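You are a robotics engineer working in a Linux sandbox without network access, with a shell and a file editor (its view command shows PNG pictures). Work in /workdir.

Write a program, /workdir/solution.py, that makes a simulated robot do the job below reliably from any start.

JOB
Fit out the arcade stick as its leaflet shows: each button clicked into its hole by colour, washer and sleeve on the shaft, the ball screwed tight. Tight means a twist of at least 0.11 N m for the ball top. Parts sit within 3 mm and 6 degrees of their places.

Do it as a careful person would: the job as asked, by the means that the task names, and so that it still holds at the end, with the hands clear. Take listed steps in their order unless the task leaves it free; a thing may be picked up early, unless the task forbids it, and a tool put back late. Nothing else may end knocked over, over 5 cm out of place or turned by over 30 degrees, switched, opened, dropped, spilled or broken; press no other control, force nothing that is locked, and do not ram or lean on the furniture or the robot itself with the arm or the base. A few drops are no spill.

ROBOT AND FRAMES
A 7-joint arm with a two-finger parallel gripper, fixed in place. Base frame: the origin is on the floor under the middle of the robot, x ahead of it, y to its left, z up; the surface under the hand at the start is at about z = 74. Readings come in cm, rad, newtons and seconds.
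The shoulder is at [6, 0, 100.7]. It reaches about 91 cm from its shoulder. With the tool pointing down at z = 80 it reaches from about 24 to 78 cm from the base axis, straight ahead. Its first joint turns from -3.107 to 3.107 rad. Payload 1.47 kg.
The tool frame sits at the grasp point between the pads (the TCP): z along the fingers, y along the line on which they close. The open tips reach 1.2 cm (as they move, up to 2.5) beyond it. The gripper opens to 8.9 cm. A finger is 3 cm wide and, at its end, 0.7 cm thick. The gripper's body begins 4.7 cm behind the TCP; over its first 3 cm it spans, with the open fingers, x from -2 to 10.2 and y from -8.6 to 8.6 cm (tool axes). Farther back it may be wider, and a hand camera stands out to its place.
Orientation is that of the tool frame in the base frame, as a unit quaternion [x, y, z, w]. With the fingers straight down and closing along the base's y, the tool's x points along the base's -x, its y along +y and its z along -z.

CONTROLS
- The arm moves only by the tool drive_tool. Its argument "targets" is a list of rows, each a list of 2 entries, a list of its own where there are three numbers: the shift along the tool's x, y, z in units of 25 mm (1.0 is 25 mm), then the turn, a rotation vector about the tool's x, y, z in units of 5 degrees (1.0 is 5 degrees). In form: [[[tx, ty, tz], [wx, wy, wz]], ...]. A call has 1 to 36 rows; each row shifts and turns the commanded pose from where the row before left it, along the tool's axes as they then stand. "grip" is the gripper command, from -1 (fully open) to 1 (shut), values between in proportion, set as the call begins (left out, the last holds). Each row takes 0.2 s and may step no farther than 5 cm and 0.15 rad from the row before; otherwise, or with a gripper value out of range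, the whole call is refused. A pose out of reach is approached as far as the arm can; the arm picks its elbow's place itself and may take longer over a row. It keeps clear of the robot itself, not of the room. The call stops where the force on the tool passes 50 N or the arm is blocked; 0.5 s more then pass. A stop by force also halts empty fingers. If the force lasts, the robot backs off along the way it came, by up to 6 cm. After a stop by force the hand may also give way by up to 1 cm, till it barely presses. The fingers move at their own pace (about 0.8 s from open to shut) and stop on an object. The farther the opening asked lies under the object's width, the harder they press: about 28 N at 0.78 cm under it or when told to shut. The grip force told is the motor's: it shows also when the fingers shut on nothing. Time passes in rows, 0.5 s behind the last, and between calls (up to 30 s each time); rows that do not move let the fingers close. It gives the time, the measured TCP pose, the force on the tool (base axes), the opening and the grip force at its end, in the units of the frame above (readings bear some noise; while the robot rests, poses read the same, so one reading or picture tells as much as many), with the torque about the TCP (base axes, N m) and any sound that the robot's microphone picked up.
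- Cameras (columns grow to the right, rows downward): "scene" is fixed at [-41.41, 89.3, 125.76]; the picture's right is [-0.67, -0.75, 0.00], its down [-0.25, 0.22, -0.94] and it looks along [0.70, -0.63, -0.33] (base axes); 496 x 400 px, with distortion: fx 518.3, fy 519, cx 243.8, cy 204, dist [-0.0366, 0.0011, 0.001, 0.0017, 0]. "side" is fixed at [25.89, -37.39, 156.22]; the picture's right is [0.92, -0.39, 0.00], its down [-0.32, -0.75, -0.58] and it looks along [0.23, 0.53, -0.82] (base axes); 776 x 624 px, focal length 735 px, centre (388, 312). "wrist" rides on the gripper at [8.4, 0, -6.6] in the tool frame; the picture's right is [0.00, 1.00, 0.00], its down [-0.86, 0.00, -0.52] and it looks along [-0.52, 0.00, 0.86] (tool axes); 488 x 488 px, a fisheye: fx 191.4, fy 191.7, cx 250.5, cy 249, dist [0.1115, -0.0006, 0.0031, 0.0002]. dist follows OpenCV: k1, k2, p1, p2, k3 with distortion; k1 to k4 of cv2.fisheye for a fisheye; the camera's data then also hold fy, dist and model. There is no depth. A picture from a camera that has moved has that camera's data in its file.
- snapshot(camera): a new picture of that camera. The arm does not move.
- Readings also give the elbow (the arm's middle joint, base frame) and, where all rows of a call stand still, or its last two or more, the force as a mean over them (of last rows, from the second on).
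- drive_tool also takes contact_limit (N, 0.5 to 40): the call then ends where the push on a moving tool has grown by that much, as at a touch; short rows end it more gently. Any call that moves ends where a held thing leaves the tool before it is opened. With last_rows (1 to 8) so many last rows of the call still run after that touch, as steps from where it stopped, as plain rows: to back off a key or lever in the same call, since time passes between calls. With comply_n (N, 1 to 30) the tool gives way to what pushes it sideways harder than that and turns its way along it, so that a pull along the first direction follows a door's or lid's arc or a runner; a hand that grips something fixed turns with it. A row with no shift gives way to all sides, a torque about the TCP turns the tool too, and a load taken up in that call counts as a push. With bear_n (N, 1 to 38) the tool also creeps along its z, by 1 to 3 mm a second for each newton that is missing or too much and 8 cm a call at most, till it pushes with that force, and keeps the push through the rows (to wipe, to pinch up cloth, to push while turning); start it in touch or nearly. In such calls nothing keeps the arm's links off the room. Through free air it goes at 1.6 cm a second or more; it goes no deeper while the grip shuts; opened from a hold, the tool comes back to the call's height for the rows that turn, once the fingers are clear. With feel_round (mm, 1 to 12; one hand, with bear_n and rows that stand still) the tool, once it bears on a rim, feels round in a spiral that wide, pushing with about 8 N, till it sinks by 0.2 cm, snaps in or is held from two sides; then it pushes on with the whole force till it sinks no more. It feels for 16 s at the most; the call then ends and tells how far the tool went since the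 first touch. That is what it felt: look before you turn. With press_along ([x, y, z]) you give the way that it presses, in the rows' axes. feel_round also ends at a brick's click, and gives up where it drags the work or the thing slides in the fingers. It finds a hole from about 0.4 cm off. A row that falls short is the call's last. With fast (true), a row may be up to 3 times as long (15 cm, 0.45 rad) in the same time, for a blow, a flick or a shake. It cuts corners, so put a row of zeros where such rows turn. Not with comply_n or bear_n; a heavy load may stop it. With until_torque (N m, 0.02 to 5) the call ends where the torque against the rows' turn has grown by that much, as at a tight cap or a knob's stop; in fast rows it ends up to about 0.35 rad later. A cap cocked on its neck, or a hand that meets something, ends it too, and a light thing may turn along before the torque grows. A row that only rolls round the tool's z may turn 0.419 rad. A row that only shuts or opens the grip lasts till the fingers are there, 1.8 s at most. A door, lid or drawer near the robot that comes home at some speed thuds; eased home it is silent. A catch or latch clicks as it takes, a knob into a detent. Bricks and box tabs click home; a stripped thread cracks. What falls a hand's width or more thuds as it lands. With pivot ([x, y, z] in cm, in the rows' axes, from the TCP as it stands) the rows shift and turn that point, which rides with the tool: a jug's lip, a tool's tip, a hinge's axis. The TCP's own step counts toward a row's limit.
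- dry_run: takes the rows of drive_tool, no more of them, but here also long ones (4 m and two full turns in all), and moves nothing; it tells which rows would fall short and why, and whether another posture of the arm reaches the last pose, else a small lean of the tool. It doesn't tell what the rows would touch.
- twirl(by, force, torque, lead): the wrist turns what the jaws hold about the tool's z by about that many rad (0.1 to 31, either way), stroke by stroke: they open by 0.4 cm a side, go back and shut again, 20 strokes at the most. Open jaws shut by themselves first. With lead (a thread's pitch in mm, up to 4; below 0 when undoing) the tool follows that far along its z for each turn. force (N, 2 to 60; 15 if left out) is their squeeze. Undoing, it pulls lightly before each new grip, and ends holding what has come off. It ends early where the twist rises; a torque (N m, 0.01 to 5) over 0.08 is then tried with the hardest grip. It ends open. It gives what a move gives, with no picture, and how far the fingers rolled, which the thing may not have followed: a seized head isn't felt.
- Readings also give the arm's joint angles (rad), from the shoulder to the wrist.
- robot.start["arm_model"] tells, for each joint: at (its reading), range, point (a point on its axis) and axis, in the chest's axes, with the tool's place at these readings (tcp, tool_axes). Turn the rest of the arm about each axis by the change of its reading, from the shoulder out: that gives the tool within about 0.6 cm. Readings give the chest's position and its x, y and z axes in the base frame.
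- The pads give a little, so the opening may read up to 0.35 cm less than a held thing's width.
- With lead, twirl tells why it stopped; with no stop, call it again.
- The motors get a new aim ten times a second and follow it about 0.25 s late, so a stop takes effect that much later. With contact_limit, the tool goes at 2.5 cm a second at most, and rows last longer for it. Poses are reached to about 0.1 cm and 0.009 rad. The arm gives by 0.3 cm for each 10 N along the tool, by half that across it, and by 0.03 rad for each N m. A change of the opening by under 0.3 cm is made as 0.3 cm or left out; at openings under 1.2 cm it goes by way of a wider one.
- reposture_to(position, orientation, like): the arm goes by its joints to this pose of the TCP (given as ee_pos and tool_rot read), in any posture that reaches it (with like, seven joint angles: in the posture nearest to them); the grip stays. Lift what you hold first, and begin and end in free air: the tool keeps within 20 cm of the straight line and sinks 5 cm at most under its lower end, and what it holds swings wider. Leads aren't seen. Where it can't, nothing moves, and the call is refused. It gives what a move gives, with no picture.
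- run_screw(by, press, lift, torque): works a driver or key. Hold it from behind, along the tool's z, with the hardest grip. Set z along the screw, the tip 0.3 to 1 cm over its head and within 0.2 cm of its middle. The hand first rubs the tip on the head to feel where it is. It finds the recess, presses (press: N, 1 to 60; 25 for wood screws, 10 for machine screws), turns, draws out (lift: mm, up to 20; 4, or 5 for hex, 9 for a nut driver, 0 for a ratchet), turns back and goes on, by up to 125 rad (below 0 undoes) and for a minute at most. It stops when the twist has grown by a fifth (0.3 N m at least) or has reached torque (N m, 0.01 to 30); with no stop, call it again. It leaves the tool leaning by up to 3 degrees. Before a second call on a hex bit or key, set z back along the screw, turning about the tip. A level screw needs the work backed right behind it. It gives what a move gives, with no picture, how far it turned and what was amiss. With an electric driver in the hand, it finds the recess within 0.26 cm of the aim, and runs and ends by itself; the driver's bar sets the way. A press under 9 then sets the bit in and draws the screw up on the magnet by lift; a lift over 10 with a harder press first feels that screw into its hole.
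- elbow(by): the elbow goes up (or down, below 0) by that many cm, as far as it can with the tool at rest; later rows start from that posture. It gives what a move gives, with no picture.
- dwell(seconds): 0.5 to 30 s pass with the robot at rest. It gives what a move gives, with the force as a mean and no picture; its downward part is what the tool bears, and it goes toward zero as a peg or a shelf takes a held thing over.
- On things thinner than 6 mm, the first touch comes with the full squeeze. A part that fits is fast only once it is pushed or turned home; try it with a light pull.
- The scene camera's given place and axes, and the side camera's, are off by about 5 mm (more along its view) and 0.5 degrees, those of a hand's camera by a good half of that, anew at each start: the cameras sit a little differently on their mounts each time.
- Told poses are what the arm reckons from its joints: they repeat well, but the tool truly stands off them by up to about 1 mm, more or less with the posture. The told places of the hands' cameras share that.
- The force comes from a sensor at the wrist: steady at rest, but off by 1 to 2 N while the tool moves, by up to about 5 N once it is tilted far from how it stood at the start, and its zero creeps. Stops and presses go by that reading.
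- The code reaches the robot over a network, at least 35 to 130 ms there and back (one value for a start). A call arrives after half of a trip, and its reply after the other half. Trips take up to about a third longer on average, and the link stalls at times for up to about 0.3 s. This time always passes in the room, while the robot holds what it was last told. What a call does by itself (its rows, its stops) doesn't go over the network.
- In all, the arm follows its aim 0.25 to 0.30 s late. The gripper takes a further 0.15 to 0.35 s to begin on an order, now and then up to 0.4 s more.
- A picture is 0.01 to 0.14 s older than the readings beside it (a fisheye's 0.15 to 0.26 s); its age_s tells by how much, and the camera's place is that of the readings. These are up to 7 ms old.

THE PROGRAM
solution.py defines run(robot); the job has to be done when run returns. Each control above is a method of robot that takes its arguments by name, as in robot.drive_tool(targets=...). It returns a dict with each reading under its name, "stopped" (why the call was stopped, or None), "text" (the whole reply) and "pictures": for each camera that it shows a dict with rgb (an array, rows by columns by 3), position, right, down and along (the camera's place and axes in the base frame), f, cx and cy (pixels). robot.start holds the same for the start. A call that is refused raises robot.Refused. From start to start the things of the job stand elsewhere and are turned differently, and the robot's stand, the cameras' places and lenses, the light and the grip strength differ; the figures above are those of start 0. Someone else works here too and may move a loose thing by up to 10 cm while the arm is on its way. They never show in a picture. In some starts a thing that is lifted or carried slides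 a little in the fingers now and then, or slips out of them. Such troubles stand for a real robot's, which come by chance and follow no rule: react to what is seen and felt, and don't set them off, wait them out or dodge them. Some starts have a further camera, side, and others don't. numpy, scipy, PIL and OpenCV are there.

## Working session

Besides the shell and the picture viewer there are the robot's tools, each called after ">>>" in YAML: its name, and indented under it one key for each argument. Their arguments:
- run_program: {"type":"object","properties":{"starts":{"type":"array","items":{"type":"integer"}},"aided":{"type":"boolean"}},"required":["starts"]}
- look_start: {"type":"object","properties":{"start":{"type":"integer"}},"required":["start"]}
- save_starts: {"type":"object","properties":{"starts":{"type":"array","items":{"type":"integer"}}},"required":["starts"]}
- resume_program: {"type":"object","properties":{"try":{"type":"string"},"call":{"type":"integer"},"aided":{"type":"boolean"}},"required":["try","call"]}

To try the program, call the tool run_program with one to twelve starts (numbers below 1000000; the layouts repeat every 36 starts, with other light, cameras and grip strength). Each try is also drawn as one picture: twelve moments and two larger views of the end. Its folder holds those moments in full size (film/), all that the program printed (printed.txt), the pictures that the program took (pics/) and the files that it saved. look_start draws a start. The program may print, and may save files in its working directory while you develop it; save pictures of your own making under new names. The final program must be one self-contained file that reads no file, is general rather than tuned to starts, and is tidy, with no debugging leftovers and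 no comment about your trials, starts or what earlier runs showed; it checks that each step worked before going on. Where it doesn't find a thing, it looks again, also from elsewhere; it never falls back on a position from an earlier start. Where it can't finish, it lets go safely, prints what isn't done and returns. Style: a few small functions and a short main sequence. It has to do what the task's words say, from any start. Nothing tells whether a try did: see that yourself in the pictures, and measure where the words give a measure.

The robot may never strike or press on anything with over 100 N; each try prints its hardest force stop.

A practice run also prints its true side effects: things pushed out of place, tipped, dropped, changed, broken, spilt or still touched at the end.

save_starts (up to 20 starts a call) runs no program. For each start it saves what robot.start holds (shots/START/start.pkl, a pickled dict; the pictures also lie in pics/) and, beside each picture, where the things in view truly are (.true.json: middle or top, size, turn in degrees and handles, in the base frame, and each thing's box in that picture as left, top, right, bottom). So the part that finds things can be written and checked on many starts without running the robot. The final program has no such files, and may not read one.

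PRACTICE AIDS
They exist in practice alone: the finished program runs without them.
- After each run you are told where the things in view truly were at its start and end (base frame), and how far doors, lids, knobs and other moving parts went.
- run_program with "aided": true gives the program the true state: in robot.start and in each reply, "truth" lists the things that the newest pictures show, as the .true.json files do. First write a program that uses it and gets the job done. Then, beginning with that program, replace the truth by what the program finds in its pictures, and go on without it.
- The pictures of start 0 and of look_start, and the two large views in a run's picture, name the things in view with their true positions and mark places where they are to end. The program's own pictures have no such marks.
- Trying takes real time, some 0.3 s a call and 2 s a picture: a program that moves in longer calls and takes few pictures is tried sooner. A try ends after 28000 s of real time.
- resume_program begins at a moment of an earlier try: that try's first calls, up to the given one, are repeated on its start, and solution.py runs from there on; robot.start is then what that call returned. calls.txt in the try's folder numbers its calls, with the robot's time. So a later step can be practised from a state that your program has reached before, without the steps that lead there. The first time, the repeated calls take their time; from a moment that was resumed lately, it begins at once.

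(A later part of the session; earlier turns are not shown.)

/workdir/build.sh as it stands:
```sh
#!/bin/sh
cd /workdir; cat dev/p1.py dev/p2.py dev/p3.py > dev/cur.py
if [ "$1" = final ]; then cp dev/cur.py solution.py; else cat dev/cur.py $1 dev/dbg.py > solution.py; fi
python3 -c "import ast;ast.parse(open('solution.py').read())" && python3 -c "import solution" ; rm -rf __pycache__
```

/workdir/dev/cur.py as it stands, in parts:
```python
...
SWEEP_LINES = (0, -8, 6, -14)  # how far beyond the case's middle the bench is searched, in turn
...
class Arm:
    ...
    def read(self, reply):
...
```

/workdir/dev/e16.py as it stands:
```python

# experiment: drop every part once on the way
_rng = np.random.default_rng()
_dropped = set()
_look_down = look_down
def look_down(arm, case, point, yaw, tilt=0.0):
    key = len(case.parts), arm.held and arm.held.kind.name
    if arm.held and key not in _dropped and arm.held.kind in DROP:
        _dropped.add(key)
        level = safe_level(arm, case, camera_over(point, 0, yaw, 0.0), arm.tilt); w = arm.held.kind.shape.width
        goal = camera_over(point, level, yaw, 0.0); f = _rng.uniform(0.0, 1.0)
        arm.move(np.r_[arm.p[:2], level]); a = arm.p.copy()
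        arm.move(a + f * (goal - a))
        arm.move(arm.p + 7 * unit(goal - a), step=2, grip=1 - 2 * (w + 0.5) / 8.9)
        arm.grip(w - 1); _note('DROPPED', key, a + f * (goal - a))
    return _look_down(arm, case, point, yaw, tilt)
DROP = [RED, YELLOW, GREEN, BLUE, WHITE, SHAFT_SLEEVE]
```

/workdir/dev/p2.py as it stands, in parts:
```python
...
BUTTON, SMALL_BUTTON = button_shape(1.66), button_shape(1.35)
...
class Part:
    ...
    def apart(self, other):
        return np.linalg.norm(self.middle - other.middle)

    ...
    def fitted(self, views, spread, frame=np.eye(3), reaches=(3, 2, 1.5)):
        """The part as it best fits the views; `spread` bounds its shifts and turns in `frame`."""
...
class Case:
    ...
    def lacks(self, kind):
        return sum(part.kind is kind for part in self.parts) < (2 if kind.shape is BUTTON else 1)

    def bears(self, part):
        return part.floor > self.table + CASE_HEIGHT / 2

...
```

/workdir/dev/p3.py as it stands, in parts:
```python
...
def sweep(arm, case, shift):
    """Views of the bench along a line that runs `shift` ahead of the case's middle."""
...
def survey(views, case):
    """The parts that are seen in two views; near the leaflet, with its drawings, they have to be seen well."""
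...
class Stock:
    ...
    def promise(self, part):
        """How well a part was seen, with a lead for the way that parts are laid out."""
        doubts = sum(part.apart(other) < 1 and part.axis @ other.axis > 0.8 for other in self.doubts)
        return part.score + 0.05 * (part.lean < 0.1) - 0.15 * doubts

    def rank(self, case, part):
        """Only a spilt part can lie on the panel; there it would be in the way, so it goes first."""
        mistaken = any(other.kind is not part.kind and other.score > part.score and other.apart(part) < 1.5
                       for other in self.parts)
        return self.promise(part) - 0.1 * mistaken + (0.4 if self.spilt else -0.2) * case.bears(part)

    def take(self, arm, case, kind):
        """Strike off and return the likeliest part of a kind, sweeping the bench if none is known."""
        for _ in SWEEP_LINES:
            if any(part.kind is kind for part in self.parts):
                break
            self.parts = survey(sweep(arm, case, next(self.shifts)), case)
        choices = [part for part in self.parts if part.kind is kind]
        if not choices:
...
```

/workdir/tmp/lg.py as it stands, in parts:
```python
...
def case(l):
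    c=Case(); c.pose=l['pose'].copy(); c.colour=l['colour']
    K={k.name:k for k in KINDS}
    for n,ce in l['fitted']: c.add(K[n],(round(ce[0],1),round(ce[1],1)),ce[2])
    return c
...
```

View /workdir/tmp/o.png

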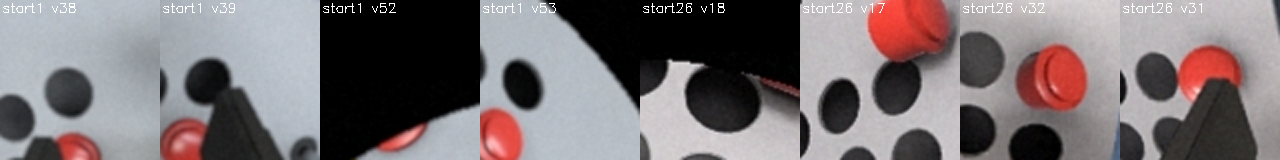

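```bash
cd /workdir; python3 - <<'E'
def edit(f,pairs):
    s=open(f).read()
    for a,b in pairs:
        assert s.count(a)==1,(s.count(a),a)
        s=s.replace(a,b)
    open(f,'w').write(s)
edit('dev/p2.py',[('''        return sum(part.kind is kind for part in self.parts) < (2 if kind.shape is BUTTON else 1)
''','''        """How many parts of this kind are still to be fitted."""
        return (2 if kind.shape is BUTTON else 1) - sum(part.kind is kind for part in self.parts)
''')])
edit('dev/p3.py',[('''    def rank(self, case, part):
        """Only a spilt part can lie on the panel; there it would be in the way, so it goes first."""
        mistaken = any(other.kind is not part.kind and other.score > part.score and other.apart(part) < 1.5
                       for other in self.parts)
        return self.promise(part) - 0.1 * mistaken + (0.4 if self.spilt else -0.2) * case.bears(part)

    def take(self, arm, case, kind):
        """Strike off and return the likeliest part of a kind, sweeping the bench if none is known."""
        for _ in SWEEP_LINES:
            if any(part.kind is kind for part in self.parts):
                break
            self.parts = survey(sweep(arm, case, next(self.shifts)), case)
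''','''    def mistaken(self, part):
        """True if what lies there looks more like a part of another kind."""
        return any(other.kind is not part.kind and other.score > part.score and other.apart(part) < 1.5
                   for other in self.parts)

    def rank(self, case, part):
        """Only a spilt part can lie on the panel; there it would be in the way, so it goes first."""
        return self.promise(part) - 0.1 * self.mistaken(part) + (0.4 if self.spilt else -0.2) * case.bears(part)

    def count(self, kind):
        """In how many places, up to two, parts of this kind are known."""
        known = [part for part in self.parts if part.kind is kind and not self.mistaken(part)]
        return bool(known) + any(part.apart(known[0]) > 3 for part in known)

    def take(self, arm, case, kind):
        """Strike off and return the likeliest part of a kind, sweeping the bench while one is missing."""
        for _ in SWEEP_LINES:
            if self.count(kind) >= case.lacks(kind):
                break
            self.parts += survey(sweep(arm, case, next(self.shifts)), case)
''')])
E
./build.sh dev/e16.py
```

```text
(no output)
```

>>> run_program:
  starts: [1,7,20,26,30]

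```text
start 1: the program ran to its end; ended at 2906 s after 1413 calls; force stops 0; side effects: none; picture: runs/044_start1/film.png
truly, at the start (base frame, cm): arcade stick case middle [48.5, 8.8, 78.7], turned 93.0 degrees; dust washer middle [49.2, 32.0, 75.3], turned -90.0 degrees; shaft sleeve middle [57.3, 34.3, 75.6], turned 96.0 degrees; red arcade button middle [49.9, -23.8, 75.8], turned -92.0 degrees; yellow arcade button middle [37.3, -16.6, 75.8], turned -92.0 degrees; green arcade button middle [43.5, -23.6, 75.8], turned -92.0 degrees; blue arcade button middle [56.5, -17.1, 75.8], turned -92.0 degrees; blue arcade button middle [37.1, -23.4, 75.8], turned -92.0 degrees; green arcade button middle [50.1, -17.0, 75.8], turned -92.0 degrees; red arcade button middle [43.7, -16.8, 75.8], turned -92.0 degrees; yellow arcade button middle [56.3, -23.9, 75.8], turned -92.0 degrees; small white button middle [36.4, 32.0, 75.8], turned -90.0 degrees; ball top middle [42.6, 32.0, 76.0], turned -90.0 degrees; lever tray middle [46.0, 32.0, 74.6], turned -90.0 degrees; duster middle [70.5, 35.8, 76.1], its own corners [[67.3, 32.1, 74.1], [74.0, 26.9, 74.1], [65.4, 30.6, 74.1], [77.3, 39.4, 74.1]], 18% lying open
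truly, at the end (base frame, cm): arcade stick case middle [48.5, 8.8, 78.7], turned 93.0 degrees; dust washer middle [49.2, 32.0, 75.3], turned -90.0 degrees; shaft sleeve middle [57.3, 34.3, 75.6], turned 96.0 degrees; red arcade button middle [46.2, 19.2, 79.2], turned 174.0 degrees; yellow arcade button middle [46.0, 11.6, 79.3], turned -87.0 degrees; green arcade button middle [43.5, -23.6, 75.8], turned -92.0 degrees; blue arcade button middle [56.5, -17.1, 75.8], turned -92.0 degrees; blue arcade button middle [42.7, -0.6, 81.2], turned -87.0 degrees; green arcade button middle [45.8, 15.4, 79.3], turned -135.0 degrees; red arcade button middle [47.6, 7.9, 79.3], turned -57.0 degrees; yellow arcade button middle [56.3, -23.9, 75.8], turned -92.0 degrees; small white button middle [36.4, 32.0, 75.8], turned -90.0 degrees; ball top middle [42.6, 32.0, 76.0], turned -90.0 degrees; button tray middle [46.8, -20.3, 74.5], turned -92.0 degrees; leaflet middle [75.0, -7.8, 87.3], turned -84.0 degrees; lever tray middle [46.0, 32.0, 74.6], turned -90.0 degrees
Trying again: the red button was lost.
Trying again: the red button is not there at a closer look.
Trying again: the red button is not there at a closer look.
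Trying again: the yellow button was lost.
Trying again: the green button was lost.
Trying again: the blue button was lost.
Trying again: the way is blocked.
Trying again: the way is blocked.
Trying again: the blue button would not go in.
Trying again: the blue button would not go in.
Trying again: the blue button would not go in.
Trying again: the blue button would not go in.
Trying again: the blue button would not go in.
Trying again: the blue button would not go in.
Trying again: the blue button would not go in.
Trying again: the blue button would not go in.
Stopped: the blue button would not go in. Not fitted: blue button, blue button, green button, red button, yellow button, white button, dust washer, shaft sleeve, ball top.

start 7: the program ran to its end; ended at 2769 s after 1562 calls; force stops 0; side effects: none; picture: runs/044_start7/film.png
truly, at the start (base frame, cm): arcade stick case middle [52.0, 24.5, 78.7], turned -92.0 degrees; dust washer middle [49.2, 47.0, 75.3], turned -90.0 degrees; shaft sleeve middle [56.4, 48.5, 75.6], turned -9.0 degrees; red arcade button middle [50.2, -8.5, 75.8], turned -89.0 degrees; yellow arcade button middle [37.3, -1.9, 75.8], turned -89.0 degrees; green arcade button middle [43.8, -8.6, 75.8], turned -89.0 degrees; blue arcade button middle [56.5, -1.6, 75.8], turned -89.0 degrees; blue arcade button middle [37.4, -8.7, 75.8], turned -89.0 degrees; green arcade button middle [50.1, -1.7, 75.8], turned -89.0 degrees; red arcade button middle [43.7, -1.8, 75.8], turned -89.0 degrees; yellow arcade button middle [56.6, -8.4, 75.8], turned -89.0 degrees; small white button middle [36.4, 47.0, 75.8], turned -90.0 degrees; ball top middle [42.6, 47.0, 76.0], turned -90.0 degrees; button tray middle [46.9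, -5.2, 74.5], turned -89.0 degrees; battery cell middle [56.3, -24.4, 74.9], turned -90.0 degrees; battery cell middle [60.3, -24.4, 74.9], turned -90.0 degrees
truly, at the end (base frame, cm): arcade stick case middle [52.0, 24.5, 78.7], turned -92.0 degrees; dust washer middle [51.8, 33.7, 79.9], turned -100.0 degrees; shaft sleeve middle [51.9, 33.8, 81.2], turned 3.0 degrees; red arcade button middle [53.0, 25.3, 79.3], turned -117.0 degrees; yellow arcade button middle [54.3, 21.5, 79.3], turned 83.0 degrees; green arcade button middle [50.3, 21.6, 79.3], turned 104.0 degrees; blue arcade button middle [49.0, 25.4, 79.3], turned -82.0 degrees; blue arcade button middle [53.5, 13.9, 79.3], turned -58.0 degrees; green arcade button middle [54.2, 17.7, 79.3], turned -82.0 degrees; red arcade button middle [50.2, 17.8, 79.3], turned -111.0 degrees; yellow arcade button middle [49.5, 14.0, 79.3], turned -141.0 degrees; small white button middle [59.2, 26.1, 79.3], turned 59.0 degrees; ball top middle [51.8, 33.7, 84.1], turned 139.0 degrees; lever tray middle [46.0, 47.0, 74.6], turned -90.0 degrees; leaflet middle [75.0, 12.7, 87.3], turned -93.0 degrees; duster middle [70.5, 50.8, 76.1], its own corners [[67.3, 47.1, 74.1], [74.0, 41.9, 74.1], [65.4, 45.6, 74.1], [77.3, 54.4, 74.1]], 18% lying open
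Trying again: the red button was lost.
Trying again: the red button was missed.
Trying again: the yellow button was lost.
Trying again: the yellow button was missed.
Trying again: the green button was lost.
Trying again: the blue button was lost.
Trying again: the blue button is not there at a closer look.
Trying again: the blue button was lost.
Trying again: the green button was lost.
Trying again: the red button was lost.
Trying again: the yellow button was lost.
Trying again: the yellow button was missed.
Trying again: the yellow button was missed.
Trying again: the white button was lost.
Trying again: the white button is not there at a closer look.
Trying again: the shaft sleeve was lost.
The arcade stick is fitted out.

start 20: the program ran to its end; ended at 2688 s after 1560 calls; force stops 0; side effects: none; picture: runs/044_start20/film.png
truly, at the start (base frame, cm): arcade stick case middle [48.0, 16.9, 78.7], turned -99.0 degrees; dust washer middle [49.2, 42.0, 75.3], turned -90.0 degrees; shaft sleeve middle [53.8, 49.3, 74.6], turned -147.0 degrees; red arcade button middle [49.6, -14.1, 75.8], turned -86.0 degrees; yellow arcade button middle [36.4, -8.3, 75.8], turned -86.0 degrees; green arcade button middle [43.3, -14.6, 75.8], turned -86.0 degrees; blue arcade button middle [55.5, -6.8, 75.8], turned -86.0 degrees; blue arcade button middle [36.9, -15.0, 75.8], turned -86.0 degrees; green arcade button middle [49.1, -7.3, 75.8], turned -86.0 degrees; red arcade button middle [42.7, -7.8, 75.8], turned -86.0 degrees; yellow arcade button middle [56.0, -13.6, 75.8], turned -86.0 degrees; small white button middle [36.4, 42.0, 75.8], turned -90.0 degrees; ball top middle [42.6, 42.0, 76.0], turned -90.0 degrees; lever tray middle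 [46.0, 42.0, 74.6], turned -90.0 degrees; leaflet middle [76.6, 13.2, 87.3], turned -90.0 degrees
truly, at the end (base frame, cm): arcade stick case middle [47.9, 16.9, 78.7], turned -99.0 degrees; dust washer middle [49.0, 26.1, 79.9], turned -103.0 degrees; shaft sleeve middle [49.0, 26.1, 81.2], turned 94.0 degrees; red arcade button middle [49.1, 17.6, 79.3], turned -45.0 degrees; yellow arcade button middle [49.8, 13.6, 79.3], turned 122.0 degrees; green arcade button middle [49.2, 9.8, 79.3], turned -54.0 degrees; blue arcade button middle [45.1, 18.2, 79.3], turned 146.0 degrees; blue arcade button middle [48.1, 6.2, 79.3], turned -50.0 degrees; green arcade button middle [45.9, 14.2, 79.3], turned -118.0 degrees; red arcade button middle [45.3, 10.5, 79.3], turned -100.0 degrees; yellow arcade button middle [44.1, 6.8, 79.3], turned -49.0 degrees; small white button middle [55.3, 17.6, 79.3], turned 77.0 degrees; ball top middle [49.0, 26.1, 84.1], turned -49.0 degrees; lever tray middle [46.0, 41.7, 74.6], turned -89.0 degrees; leaflet middle [76.6, 13.2, 87.3], turned -90.0 degrees; duster middle [70.5, 45.8, 76.1], its own corners [[67.3, 42.1, 74.1], [74.0, 36.9, 74.1], [65.4, 40.6, 74.1], [77.3, 49.4, 74.1]], 18% lying open
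Trying again: the red button was lost.
Trying again: the yellow button is not there at a closer look.
Trying again: the yellow button was lost.
Trying again: the green button was lost.
Trying again: the blue button was lost.
Trying again: something is in the way to the blue button.
Trying again: the way is blocked.
Trying again: something is in the way to the blue button.
Trying again: the way is blocked.
Trying again: something is in the way to the blue button.
Trying again: the blue button is not where it was.
Trying again: the blue button was lost.
Trying again: the green button was lost.
Trying again: the red button was lost.
Trying again: the yellow button was lost.
Trying again: the white button was lost.
Trying again: the white button is not there at a closer look.
Trying again: the white button is not there at a closer look.
Trying again: the white button was missed.
Trying again: the shaft sleeve was lost.
Trying again: the shaft sleeve is not there at a closer look.
Trying again: the shaft sleeve is not where it was.
Trying again: the shaft sleeve is not there at a closer look.
The arcade stick is fitted out.

start 26: the program ran to its end; ended at 1439 s after 846 calls; force stops 0; side effects: ar button2 on the floor; picture: runs/044_start26/film.png
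truly, at the start (base frame, cm): arcade stick case middle [49.6, 14.5, 78.7], turned -90.0 degrees; dust washer middle [49.2, 37.0, 75.3], turned -90.0 degrees; shaft sleeve middle [56.6, 40.8, 75.6], turned -23.0 degrees; red arcade button middle [49.6, -19.4, 75.8], turned -87.0 degrees; yellow arcade button middle [36.5, -13.2, 75.8], turned -87.0 degrees; green arcade button middle [43.2, -19.7, 75.8], turned -87.0 degrees; blue arcade button middle [55.6, -12.3, 75.8], turned -87.0 degrees; blue arcade button middle [36.8, -20.0, 75.8], turned -87.0 degrees; green arcade button middle [49.2, -12.6, 75.8], turned -87.0 degrees; red arcade button middle [42.8, -12.9, 75.8], turned -87.0 degrees; yellow arcade button middle [56.0, -19.1, 75.8], turned -87.0 degrees; small white button middle [36.4, 37.0, 75.8], turned -90.0 degrees; ball top middle [42.6, 37.0, 76.0], turned -90.0 degrees; lever tray middle [46.0, 37.0, 74.6], turned -90.0 degrees; leaflet middle [79.0, 6.9, 87.3], turned -95.0 degrees
truly, at the end (base frame, cm): arcade stick case middle [49.6, 14.5, 78.7], turned -90.0 degrees; dust washer middle [49.2, 37.0, 75.3], turned -90.0 degrees; shaft sleeve middle [56.6, 40.8, 75.6], turned -23.0 degrees; red arcade button middle [52.3, -2.2, 75.4], turned 80.0 degrees; yellow arcade button middle [45.8, -6.2, 75.6], turned -24.0 degrees; green arcade button middle [0.4, 56.9, 1.6], turned 150.0 degrees; blue arcade button middle [46.6, 15.3, 79.3], turned 67.0 degrees; blue arcade button middle [51.4, 3.9, 79.3], turned -53.0 degrees; green arcade button middle [52.0, 7.7, 79.3], turned -62.0 degrees; red arcade button middle [50.6, 15.3, 79.3], turned -46.0 degrees; yellow arcade button middle [52.0, 11.5, 79.3], turned -54.0 degrees; small white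 button middle [36.4, 37.0, 75.8], turned -90.0 degrees; ball top middle [42.6, 37.0, 76.0], turned -90.0 degrees; lever tray middle [46.0, 37.0, 74.6], turned -90.0 degrees; duster middle [70.5, 40.8, 76.1], its own corners [[67.3, 37.1, 74.1], [74.0, 31.9, 74.1], [65.4, 35.6, 74.1], [77.3, 44.4, 74.1]], 18% lying open
Trying again: the red button was lost.
Trying again: the yellow button is not there at a closer look.
Trying again: the yellow button was lost.
Trying again: the green button was lost.
Trying again: the blue button was lost.
Trying again: something is in the way to the blue button.
Trying again: the way is blocked.
Trying again: the blue button was lost.
Trying again: the green button was lost.
Stopped: no green button was found. Not fitted: green button, red button, yellow button, white button, dust washer, shaft sleeve, ball top.

start 30: the program ran to its end; ended at 2471 s after 1429 calls; force stops 0; side effects: none; picture: runs/044_start30/film.png
truly, at the start (base frame, cm): arcade stick case middle [35.8, 47.8, 78.7], turned -41.0 degrees; dust washer middle [19.2, 64.5, 75.3], turned -45.0 degrees; shaft sleeve middle [27.9, 67.5, 75.6], turned 106.0 degrees; red arcade button middle [58.8, 25.4, 75.8], turned -41.0 degrees; yellow arcade button middle [45.3, 20.1, 75.8], turned -41.0 degrees; green arcade button middle [54.6, 20.5, 75.8], turned -41.0 degrees; blue arcade button middle [57.8, 34.6, 75.8], turned -41.0 degrees; blue arcade button middle [50.4, 15.6, 75.8], turned -41.0 degrees; green arcade button middle [53.6, 29.8, 75.8], turned -41.0 degrees; red arcade button middle [49.5, 24.9, 75.8], turned -41.0 degrees; yellow arcade button middle [63.0, 30.2, 75.8], turned -41.0 degrees; small white button middle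 [10.2, 55.4, 75.8], turned -45.0 degrees; ball top middle [14.6, 59.8, 76.0], turned -45.0 degrees; button tray middle [54.1, 25.1, 74.5], turned -41.0 degrees
truly, at the end (base frame, cm): arcade stick case middle [35.8, 47.8, 78.7], turned -41.0 degrees; dust washer middle [28.6, 53.6, 79.9], turned -65.0 degrees; shaft sleeve middle [28.6, 53.6, 81.2], turned -97.0 degrees; red arcade button middle [39.9, 42.1, 79.3], turned -22.0 degrees; yellow arcade button middle [39.6, 47.6, 79.3], turned -32.0 degrees; green arcade button middle [42.5, 45.1, 79.3], turned -11.0 degrees; blue arcade button middle [45.0, 42.1, 79.3], turned -26.0 degrees; blue arcade button middle [33.2, 46.1, 79.3], turned 84.0 degrees; green arcade button middle [37.0, 44.6, 79.3], turned 89.0 degrees; red arcade button middle [35.9, 49.1, 79.3], turned -14.0 degrees; yellow arcade button middle [42.3, 39.1, 79.3], turned -20.0 degrees; small white button middle [39.2, 54.4, 79.3], turned -53.0 degrees; ball top middle [28.6, 53.6, 84.1], turned 178.0 degrees; lever tray middle [17.0, 62.2, 74.6], turned -45.0 degrees; duster middle [31.7, 82.2, 76.1], its own corners [[32.0, 77.4, 74.1], [40.4, 78.4, 74.1], [31.7, 75.0, 74.1], [33.9, 89.6, 74.1]], 18% lying open; leaflet middle [66.7, 58.1, 87.3], turned -64.0 degrees
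Trying again: the red button was lost.
Trying again: the yellow button was lost.
Trying again: the green button was lost.
Trying again: the blue button was lost.
Trying again: something is in the way to the blue button.
Trying again: the blue button was lost.
Trying again: the green button is not there at a closer look.
Trying again: the green button was lost.
Trying again: the red button is not there at a closer look.
Trying again: the red button was lost.
Trying again: the red button is not there at a closer look.
Trying again: the yellow button was lost.
Trying again: the white button was lost.
Trying again: something is in the way to the shaft sleeve.
Trying again: the way is blocked.
Trying again: the shaft sleeve was lost.
Trying again: the shaft sleeve was missed.
The arcade stick is fitted out.
```

```bash
cd /workdir && ./build.sh final && cp solution.py tmp/final_v3.py && wc solution.py && awk 'length>115' solution.py | wc -l && sed -n 1,420p solution.py
```

```text
 1297  7183 58775 solution.py
0
"""Fit out the arcade stick: nine buttons, dust washer, shaft sleeve and ball top.

Lengths are in cm, angles in rad. Everything is found with the wrist camera, whose
mounting error is first measured on the hole pattern of the case.
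"""
import itertools
from contextlib import suppress
from dataclasses import dataclass, replace
from functools import cache

import cv2
import numpy as np
from scipy.ndimage import gaussian_filter1d, map_coordinates, maximum_filter
from scipy.optimize import least_squares
from scipy.spatial.transform import Rotation

UP = np.array([0.0, 0.0, 1.0])

# The robot; the camera's place is given in the tool frame.
SHOULDER = np.array([6.0, 0.0, 100.7])
UPPER_ARM, FOREARM, LONGEST_STRETCH = 29.8, 35.1, 63.8
CAMERA = np.array([8.4, 0.0, -6.6])
FULL_OPENING, FINGER_PLAY = 8.9, 0.9
TILT_RANGE = (-0.87, 1.2)
TABLE_GUESS = 74.0

# The case: x runs from the lever to the buttons, y towards the START button.
CASE_HALF = np.array([15.0, 10.0])
CASE_HEIGHT, BUTTON_HEIGHT = 5.8, 0.9
SHAFT, SHAFT_HEIGHT = (-9.2, -0.4), 3.6
BIG_HOLES = [(-0.8, 1.0), (3.0, 2.4), (6.8, 2.4), (10.6, 1.8),
             (-0.8, -3.0), (3.0, -1.6), (6.8, -1.6), (10.6, -2.2)]
START_HOLE = (-1.8, 7.2)
MIDDLE = (3.0, 0.0)  # of the hole pattern
FREE_SPOTS = [(-9.0, -6.8), (7.5, 7.0), (3.0, -7.0), (-9.0, 6.5)]
SWEEP_LINES = (0, -8, 6, -14)  # how far beyond the case's middle the bench is searched, in turn
TRAY_FLOOR, RAIL_HEIGHT = 0.4, 1.2
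BALL_TWIST = 0.16  # N m, with a margin over the 0.11 that counts as tight


class Failed(Exception):
    """A step could not be done."""


class Mishap(Failed):
    """Something went amiss that a new attempt may put right."""


# ---------------------------------------------------------------- geometry

def unit(v):
    return v / np.maximum(np.linalg.norm(v, axis=-1, keepdims=True), 1e-9)


def wrap(angle):
    return (angle + np.pi) % (2 * np.pi) - np.pi


def heading(angle):
    return np.stack([np.cos(angle), np.sin(angle), 0 * angle], -1)


def bearing(p):
    """Direction of a point as seen from the shoulder."""
    return np.arctan2(p[1] - SHOULDER[1], p[0] - SHOULDER[0])


def tool_axes(yaw, tilt=0.0):
    """Fingers down with the camera on the side `yaw`; a positive tilt raises the camera."""
    upright = np.column_stack([heading(yaw), heading(yaw - np.pi / 2), -UP])
    return upright @ Rotation.from_rotvec([0, tilt, 0]).as_matrix()


def tip_reach(opening):
    """How far the finger tips stand beyond the TCP."""
    return np.interp(opening, [0, 1.4, 3.3, 4.5, 6.0, 8.9], [2.47, 2.53, 2.5, 2.37, 2.14, 1.27])


def posture(p, yaw, tilt):
    """How far the wrist is from the shoulder, and how much it is bent, with the tool at this pose."""
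    along = tool_axes(yaw, tilt)[:, 2]
    flange = p - 24.7 * along - SHOULDER
    ahead, aside = flange @ along, np.linalg.norm(np.cross(flange, along)) - 7.6
    stretch = np.hypot(ahead, aside)
    cosine = (FOREARM ** 2 + stretch ** 2 - UPPER_ARM ** 2) / (2 * FOREARM * stretch)
    return stretch, np.arctan2(aside, ahead) - np.arccos(min(cosine, 1)) - 0.22


def reachable(p, yaw, tilt=0.0):
    """True if the arm gets there unstretched, its wrist bent and its last joint clear of the stops."""
    stretch, bend = posture(p, yaw, tilt)
    return 17 < stretch < LONGEST_STRETCH and bend > 0.1 and abs(wrap(yaw - bearing(p))) < 2.6


def within_reach(p, yaw, tilt=0.0):
    """The position, drawn in towards the robot as far as need be."""
    while posture(p, yaw, tilt)[0] > LONGEST_STRETCH:
        p = p - heading(bearing(p))
    return p


def ring(centre, radius, count=40):
    """Points and tangents of a level circle."""
    angles = np.linspace(0, 2 * np.pi, count, endpoint=False)
    return centre + radius * heading(angles), heading(angles + np.pi / 2)


def frame_round(axis):
    """Some set of axes whose third one is `axis`."""
    axis = unit(axis)
    first = unit(np.cross(np.eye(3)[abs(axis).argmin()], axis))
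    return np.column_stack([first, np.cross(axis, first), axis])


def box_corners(xs, ys, zs):
    return np.array(list(itertools.product(xs, ys, zs)), float)


def join(pieces):
    return tuple(np.concatenate(column) for column in zip(*pieces))


# ---------------------------------------------------------------- the arm

class Arm:
    """Keeps the last readings and moves the tool in base coordinates."""

    def __init__(self, robot):
        self.robot = robot
        self.mount = np.zeros(6)
        self.heard = ""
        self.held = self.sight = None
        self.read(robot.start)

    def read(self, reply):
        self.p = np.array(reply["ee_pos"], float)
        self.axes = Rotation.from_quat(reply["tool_rot"]).as_matrix()
        self.yaw = np.arctan2(self.axes[0, 1], -self.axes[1, 1])
        self.tilt = np.arctan2(self.axes[:, 2] @ heading(self.yaw), -self.axes[2, 2])
        self.opening = reply["opening"]
        self.stopped = reply["stopped"]
        self.heard += str(reply.get("heard") or "")
        self.joints = reply["joint angles"]
        return not self.stopped

    def drive(self, rows, **options):
        return self.read(self.robot.drive_tool(targets=rows, **options))

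    def rest(self, rows=1, **options):
        return self.drive([[[0, 0, 0], [0, 0, 0]]] * rows, **options)

    def grip(self, opening):
        self.rest(grip=float(np.clip(1 - 2 * opening / FULL_OPENING, -1, 1)))

    def move(self, p, yaw=None, tilt=None, step=3.0, **options):
        """Go straight to a pose, turning the way that the last joint allows. False if it falls short."""
        yaw = self.yaw if yaw is None else yaw
        tilt = self.tilt if tilt is None else tilt
        turn = (wrap(yaw - bearing(p)) - wrap(self.yaw - bearing(self.p))
                + wrap(bearing(p) - bearing(self.p)))
        swing = np.hypot(turn, tilt - self.tilt)
        count = int(max(np.linalg.norm(p - self.p) / step, swing / 0.12)) + 1
        rows, axes = [], self.axes
        for share in np.arange(1, count + 1) / count:
            goal = tool_axes(self.yaw + share * turn, self.tilt + share * (tilt - self.tilt))
            shift = (p - self.p) @ axes / count / 2.5
            spin = Rotation.from_matrix(axes.T @ goal).as_rotvec(degrees=True) / 5
            rows.append([shift.tolist(), spin.tolist()])
            axes = goal
        unhindered = all(self.drive(rows[i:i + 36], **options) for i in range(0, count, 36))
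        return unhindered and np.linalg.norm(self.p - p) < 0.5 and abs(wrap(self.yaw - yaw)) < 0.1

    def holds(self, shape, slack=0.8):
        """True if the fingers, told to squeeze, are kept about as far apart as that shape is wide."""
        return -slack < self.opening - shape.width < 0.15

    def look(self):
        self.rest()
        picture = self.robot.snapshot(camera="wrist")["pictures"]["wrist"]
        return View(picture, self)


# ---------------------------------------------------------------- pictures

def tint(log_rgb):
    red, green, blue = np.moveaxis(log_rgb, -1, 0)
    return np.stack([red - green, blue - green, (red + green + blue) / 3], -1)


class View:
    """A picture of the wrist camera, with the camera's pose and the hand masked out."""

    def __init__(self, picture, arm):
        self.rgb = picture["rgb"].astype(np.float32)
        self.focal = np.array([picture["f"], picture["fy"]])
        self.centre = np.array([picture["cx"], picture["cy"]])
        self.lens = np.r_[np.array(picture["dist"])[::-1], 1]
        self.told_eye = np.array(picture["position"], float)
        self.told_axes = Rotation.from_matrix(
            np.array([picture[key] for key in ("right", "down", "along")])).as_matrix()
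        self.tool, self.tool_axes = arm.p, arm.axes
        self.remount(arm.mount)
        self.clear = np.zeros(self.rgb.shape[:2], np.uint8)
        cv2.circle(self.clear, self.centre.astype(int).tolist(), len(self.clear) // 2 - 10, 1, -1)
        half, tip = arm.opening / 2, tip_reach(arm.opening)
        for side in (-1, 1):
            self.hide(box_corners((-1.6, 1.6), side * (half + np.array([-0.1, 0.9])), (-2, tip + 0.1)))
            self.hide(box_corners((-1.6, 1.8), side * (half + np.array([0, 2.2])), (-4, tip - 2)))
            self.hide(box_corners((-1.6, 1.8), side * (half + np.array([0, 5])), (-6, tip - 4.5)))
        self.clear[int(self.project(self.tool + self.tool_axes @ [2.2, 0, -4.3])[1]):] = 0

    def remount(self, mount):
        """Correct the told pose by a shift and a turn in the camera's own axes."""
        self.eye = self.told_eye + mount[:3] @ self.told_axes
        self.axes = Rotation.from_rotvec(mount[3:]).as_matrix() @ self.told_axes

    def hide(self, tool_points):
        pixels = self.project(self.tool + tool_points @ self.tool_axes.T)
        cv2.fillConvexPoly(self.clear, cv2.convexHull(pixels.astype(np.int32)), 0)

    def project(self, points):
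        q = (points - self.eye) @ self.axes.T
        off_axis = np.maximum(np.hypot(q[..., 0], q[..., 1]), 1e-9)
        angle = np.arctan2(off_axis, q[..., 2])
        bent = angle * np.polyval(self.lens, angle ** 2)
        return q[..., :2] * (bent / off_axis)[..., None] * self.focal + self.centre

    def crossing(self, points, height):
        """Where the sight lines through these points cross a level plane."""
        rays = points - self.eye
        return self.eye + rays * (height - self.eye[2]) / rays[..., 2:]

    def sample(self, pixels):
        return np.maximum(cv2.remap(self.rgb, pixels.astype(np.float32), None, cv2.INTER_CUBIC), 0)

    def shows(self, pixels):
        return map_coordinates(self.clear, [pixels[..., 1], pixels[..., 0]], order=0) > 0

    def edges(self, points, tangents, reach):
        """The strongest edge across each point: its pixel, normal and contrast (0 if hidden)."""
        pixels = self.project(points)
        normals = unit(self.project(points + 0.01 * tangents) - pixels)[:, ::-1] * [1, -1]
        offsets = np.arange(-reach - 2, reach + 2.01, 0.25)
        light = (self.sample(pixels[:, None] + normals[:, None] * offsets[:, None]) / 255) ** 2.2
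        slopes = np.linalg.norm(gaussian_filter1d(light, 2.5, axis=1, order=1), axis=2)
        slopes *= 1.8 / (light.mean((1, 2))[:, None] + 0.005)
        best = slopes[:, 8:-8].argmax(1) + 8
        before, peak, after = (slopes[np.arange(len(best)), best + i] for i in (-1, 0, 1))
        fine = np.clip((before - after) / np.minimum(before - 2 * peak + after, -1e-9) / 2, -1, 1)
        found = pixels + normals * (offsets[best] + fine / 4)[:, None]
        return found, normals, peak * (peak >= np.maximum(before, after)) * self.shows(pixels)


class Plan:
    """A view redrawn on a level plane, to search it for outlines of known size."""

    def __init__(self, view, centre, half, cell):
        steps = np.arange(-half, half, cell)
        self.cell = cell
        self.points = centre + np.stack([*np.meshgrid(steps, steps), np.zeros((len(steps),) * 2)], -1)
        pixels = view.project(self.points)
        self.log = np.log(view.sample(pixels) + 12)
        gy, gx = np.gradient(cv2.GaussianBlur(self.log, None, 0.8), cell, axis=(0, 1))
        slope = gx + 1j * gy
        self.field = (slope ** 2).sum(2) / ((abs(slope) ** 2).sum(2) + 0.3 ** 2) * view.shows(pixels)

    def mean(self, width):
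        """The log colour, averaged over squares of that width."""
        return cv2.blur(self.log, (int(width / self.cell) | 1,) * 2)

    def match(self, points, tangents):
        """For every cell, how well the edges run along this outline (at most 1)."""
        cells = np.round(points[:, :2] / self.cell).astype(int)
        size = abs(cells).max()
        kernel = np.zeros((2 * size + 1,) * 2, complex)
        np.add.at(kernel, tuple((cells + size).T[::-1]), -(tangents[:, 0] + 1j * tangents[:, 1]) ** 2)
        kernel /= (tangents[:, :2] ** 2).sum()
        return sum(cv2.filter2D(part(self.field).astype(np.float32), -1, part(kernel),
                                borderType=cv2.BORDER_CONSTANT) for part in (np.real, np.imag))

    def peaks(self, score, least, count):
        """The best local maxima of a score map, as index pairs."""
        rows, columns = np.nonzero((score == maximum_filter(score, int(2 / self.cell))) & (score > least))
        order = np.argsort(-score[rows, columns])[:count]
        return list(zip(rows[order], columns[order]))


def fit_edges(views, outline, place, start, spread, reaches=(3, 2, 1.5)):
    """Adjust parameters until a model's edges lie on those of the pictures.

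    outline(x, view) gives the model's points and tangents, place(x, view, points) puts them
    into the room. Returns the parameters and, per view, the share of points on an edge.
    """
    x = start = np.array(start, float)
    for reach in reaches:
        marks = []
        for view in views:
            points, tangents = outline(x, view)
            placed = place(x, view, points)
            found, normals, contrast = view.edges(placed, place(x, view, points + tangents) - placed, reach)
            marks.append((view, points, found, normals, np.clip(contrast / 0.06 - 0.25, 0, 1),
                          view.shows(view.project(placed))))

        def gaps(x):
            return [np.sum((view.project(place(x, view, points)) - found) * normals, 1)
                    for view, points, found, normals, _, _ in marks]

        def residuals(x):
            softened = [mark[4] * np.sign(gap) * np.sqrt(np.log1p((gap / (0.25 * reach)) ** 2))
                        for mark, gap in zip(marks, gaps(x))]
            return np.concatenate(softened + [(x - start) / spread])

        x = least_squares(residuals, x, x_scale=spread, max_nfev=15).x
    shares = [np.sum((mark[4] > 0.2) & (abs(gap) < 1.1)) / max(mark[5].sum(), 0.4 * len(gap), 1)
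              for mark, gap in zip(marks, gaps(x))]
    return x, np.array(shares)


# ---------------------------------------------------------------- the parts

@dataclass(frozen=True)
class Shape:
    """A round part. Heights count along its axis from where the fingers take it."""
    profile: tuple      # (radius, height), from the bottom up
    overlap: float      # how far the finger tips reach past the grip
    ends: tuple = ()    # (radius, height) of circles that stand out on an end turned to the eye
    rim: tuple = ()     # (radius, height) of an edge that also shows inside the outline

    @property
    def width(self):
        return 2 * max(radius for radius, _ in self.profile)

    @property
    def bottom(self):
        return self.profile[0][1]

    @property
    def top(self):
        return self.profile[-1][1]

    def radius_at(self, heights):
        return np.interp(heights, *np.array(self.profile).T[::-1], left=0, right=0)

    def rests(self):
        """The ways it can rest, in groups: its axes and the height of its centre."""
        if self is BALL:
            return [([UP], -self.bottom)]
        if self is WASHER:
            return [([UP], RAIL_HEIGHT - TRAY_FLOOR - self.bottom)]
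        lying = heading(np.arange(0, 2 * np.pi, np.pi / 10))
        if self is SLEEVE:
            return [([UP], -self.bottom), (lying[:10], self.width / 2)]
        return [([UP], -self.bottom), ([-UP], self.top), (unit(lying + 0.1 * UP), self.width / 2),
                (unit(lying[::2] + 0.75 * UP), self.width / 2)]

    def outline(self, eye):
        """Points and tangents of the edges seen from `eye`, all in the part's own frame."""
        if self is BALL:
            radius, distance = self.width / 2, np.linalg.norm(eye)
            circle = ring(UP * radius ** 2 / distance, radius * np.sqrt(1 - (radius / distance) ** 2))
            return tuple(vectors @ frame_round(eye).T for vectors in circle)
        ends = [(radius, height) for radius, height in self.ends if np.sign(height) * unit(eye)[2] > 0.35]
        pieces = [ring(height * UP, radius) for radius, height in self.profile
                  if all(abs(height - end) > 0.2 for _, end in ends)]
        heights = np.arange(self.bottom + 0.3, self.top - 0.2, 0.15)
        heights = heights[self.radius_at(heights + 0.1) == self.radius_at(heights - 0.1)]
        radii = self.radius_at(heights)
        spread = np.arccos(radii / np.maximum(np.hypot(*eye[:2]), radii))
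        for side in (-spread, spread):
            points = radii[:, None] * heading(np.arctan2(eye[1], eye[0]) + side) + heights[:, None] * UP
            pieces.append((points, 0 * points + UP))
        points, tangents = join(pieces)
        steps = np.arange(-4, 4, 0.06)
        probes = points[:, None] + unit(eye - points)[:, None] * steps[:, None]
        solid = np.hypot(probes[..., 0], probes[..., 1]) < self.radius_at(probes[..., 2]) - 0.015
        if self.rim:
            solid[np.ix_(points[:, 2] == self.rim[1], steps < 0)] = False
        contour = points[~solid.any(1)], tangents[~solid.any(1)]
        return join([contour] + [ring(height * UP, radius) for radius, height in ends])

    def outline_at(self, centre, axis, eye):
        own = frame_round(axis)
        points, tangents = self.outline((eye - centre) @ own)
        return centre + points @ own.T, tangents @ own.T


def button_shape(radius):
    return Shape(((radius - 0.3, -2.08), (radius - 0.18, -1.9), (radius - 0.18, -0.08), (radius, -0.05),
                  (radius, 0.11), (radius - 0.34, 0.3), (radius - 0.34, 0.58), (radius / 2, 0.76)),
                 0.5, ((radius - 0.3, -2.08),), (radius, 0.11))


BUTTON, SMALL_BUTTON = button_shape(1.66), button_shape(1.35)
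WASHER = Shape(((1.9, -0.08), (1.9, 0.08)), 0.35)
SLEEVE = Shape(((0.7, -1.2), (0.7, 1.2)), 0.2, ((0.48, -1.2), (0.48, 1.2)))
BALL = Shape(((1.0, -1.45), (1.75, 0.0), (0, 1.75)), 0.8)


@dataclass(frozen=True)
class Kind:
    """A part of the kit; its tint is log red/green, blue/green and brightness against the panel."""
    name: str
    shape: Shape
    tint: tuple


RED = Kind("red button", BUTTON, (0.86, -0.1, -0.4))
YELLOW = Kind("yellow button", BUTTON, (0.17, -1.0, -0.13))
GREEN = Kind("green button", BUTTON, (-0.6, -0.45, -0.38))
BLUE = Kind("blue button", BUTTON, (-0.36, 0.39, -0.26))
WHITE = Kind("white button", SMALL_BUTTON, (0.03, -0.05, 0.15))
DUST_WASHER = Kind("dust washer", WASHER, (0.02, -0.03, -0.7))
SHAFT_SLEEVE = Kind("shaft sleeve", SLEEVE, (0.02, -0.06, -0.15))
BALL_TOP = Kind("ball top", BALL, (0.97, -0.13, -0.65))
KINDS = [RED, YELLOW, GREEN, BLUE, WHITE, DUST_WASHER, SHAFT_SLEEVE, BALL_TOP]
LEAFLET_BUTTONS = list(zip([RED, YELLOW, GREEN, BLUE, BLUE, GREEN, RED, YELLOW, WHITE],
                           BIG_HOLES + [START_HOLE]))


@dataclass(eq=False)
```

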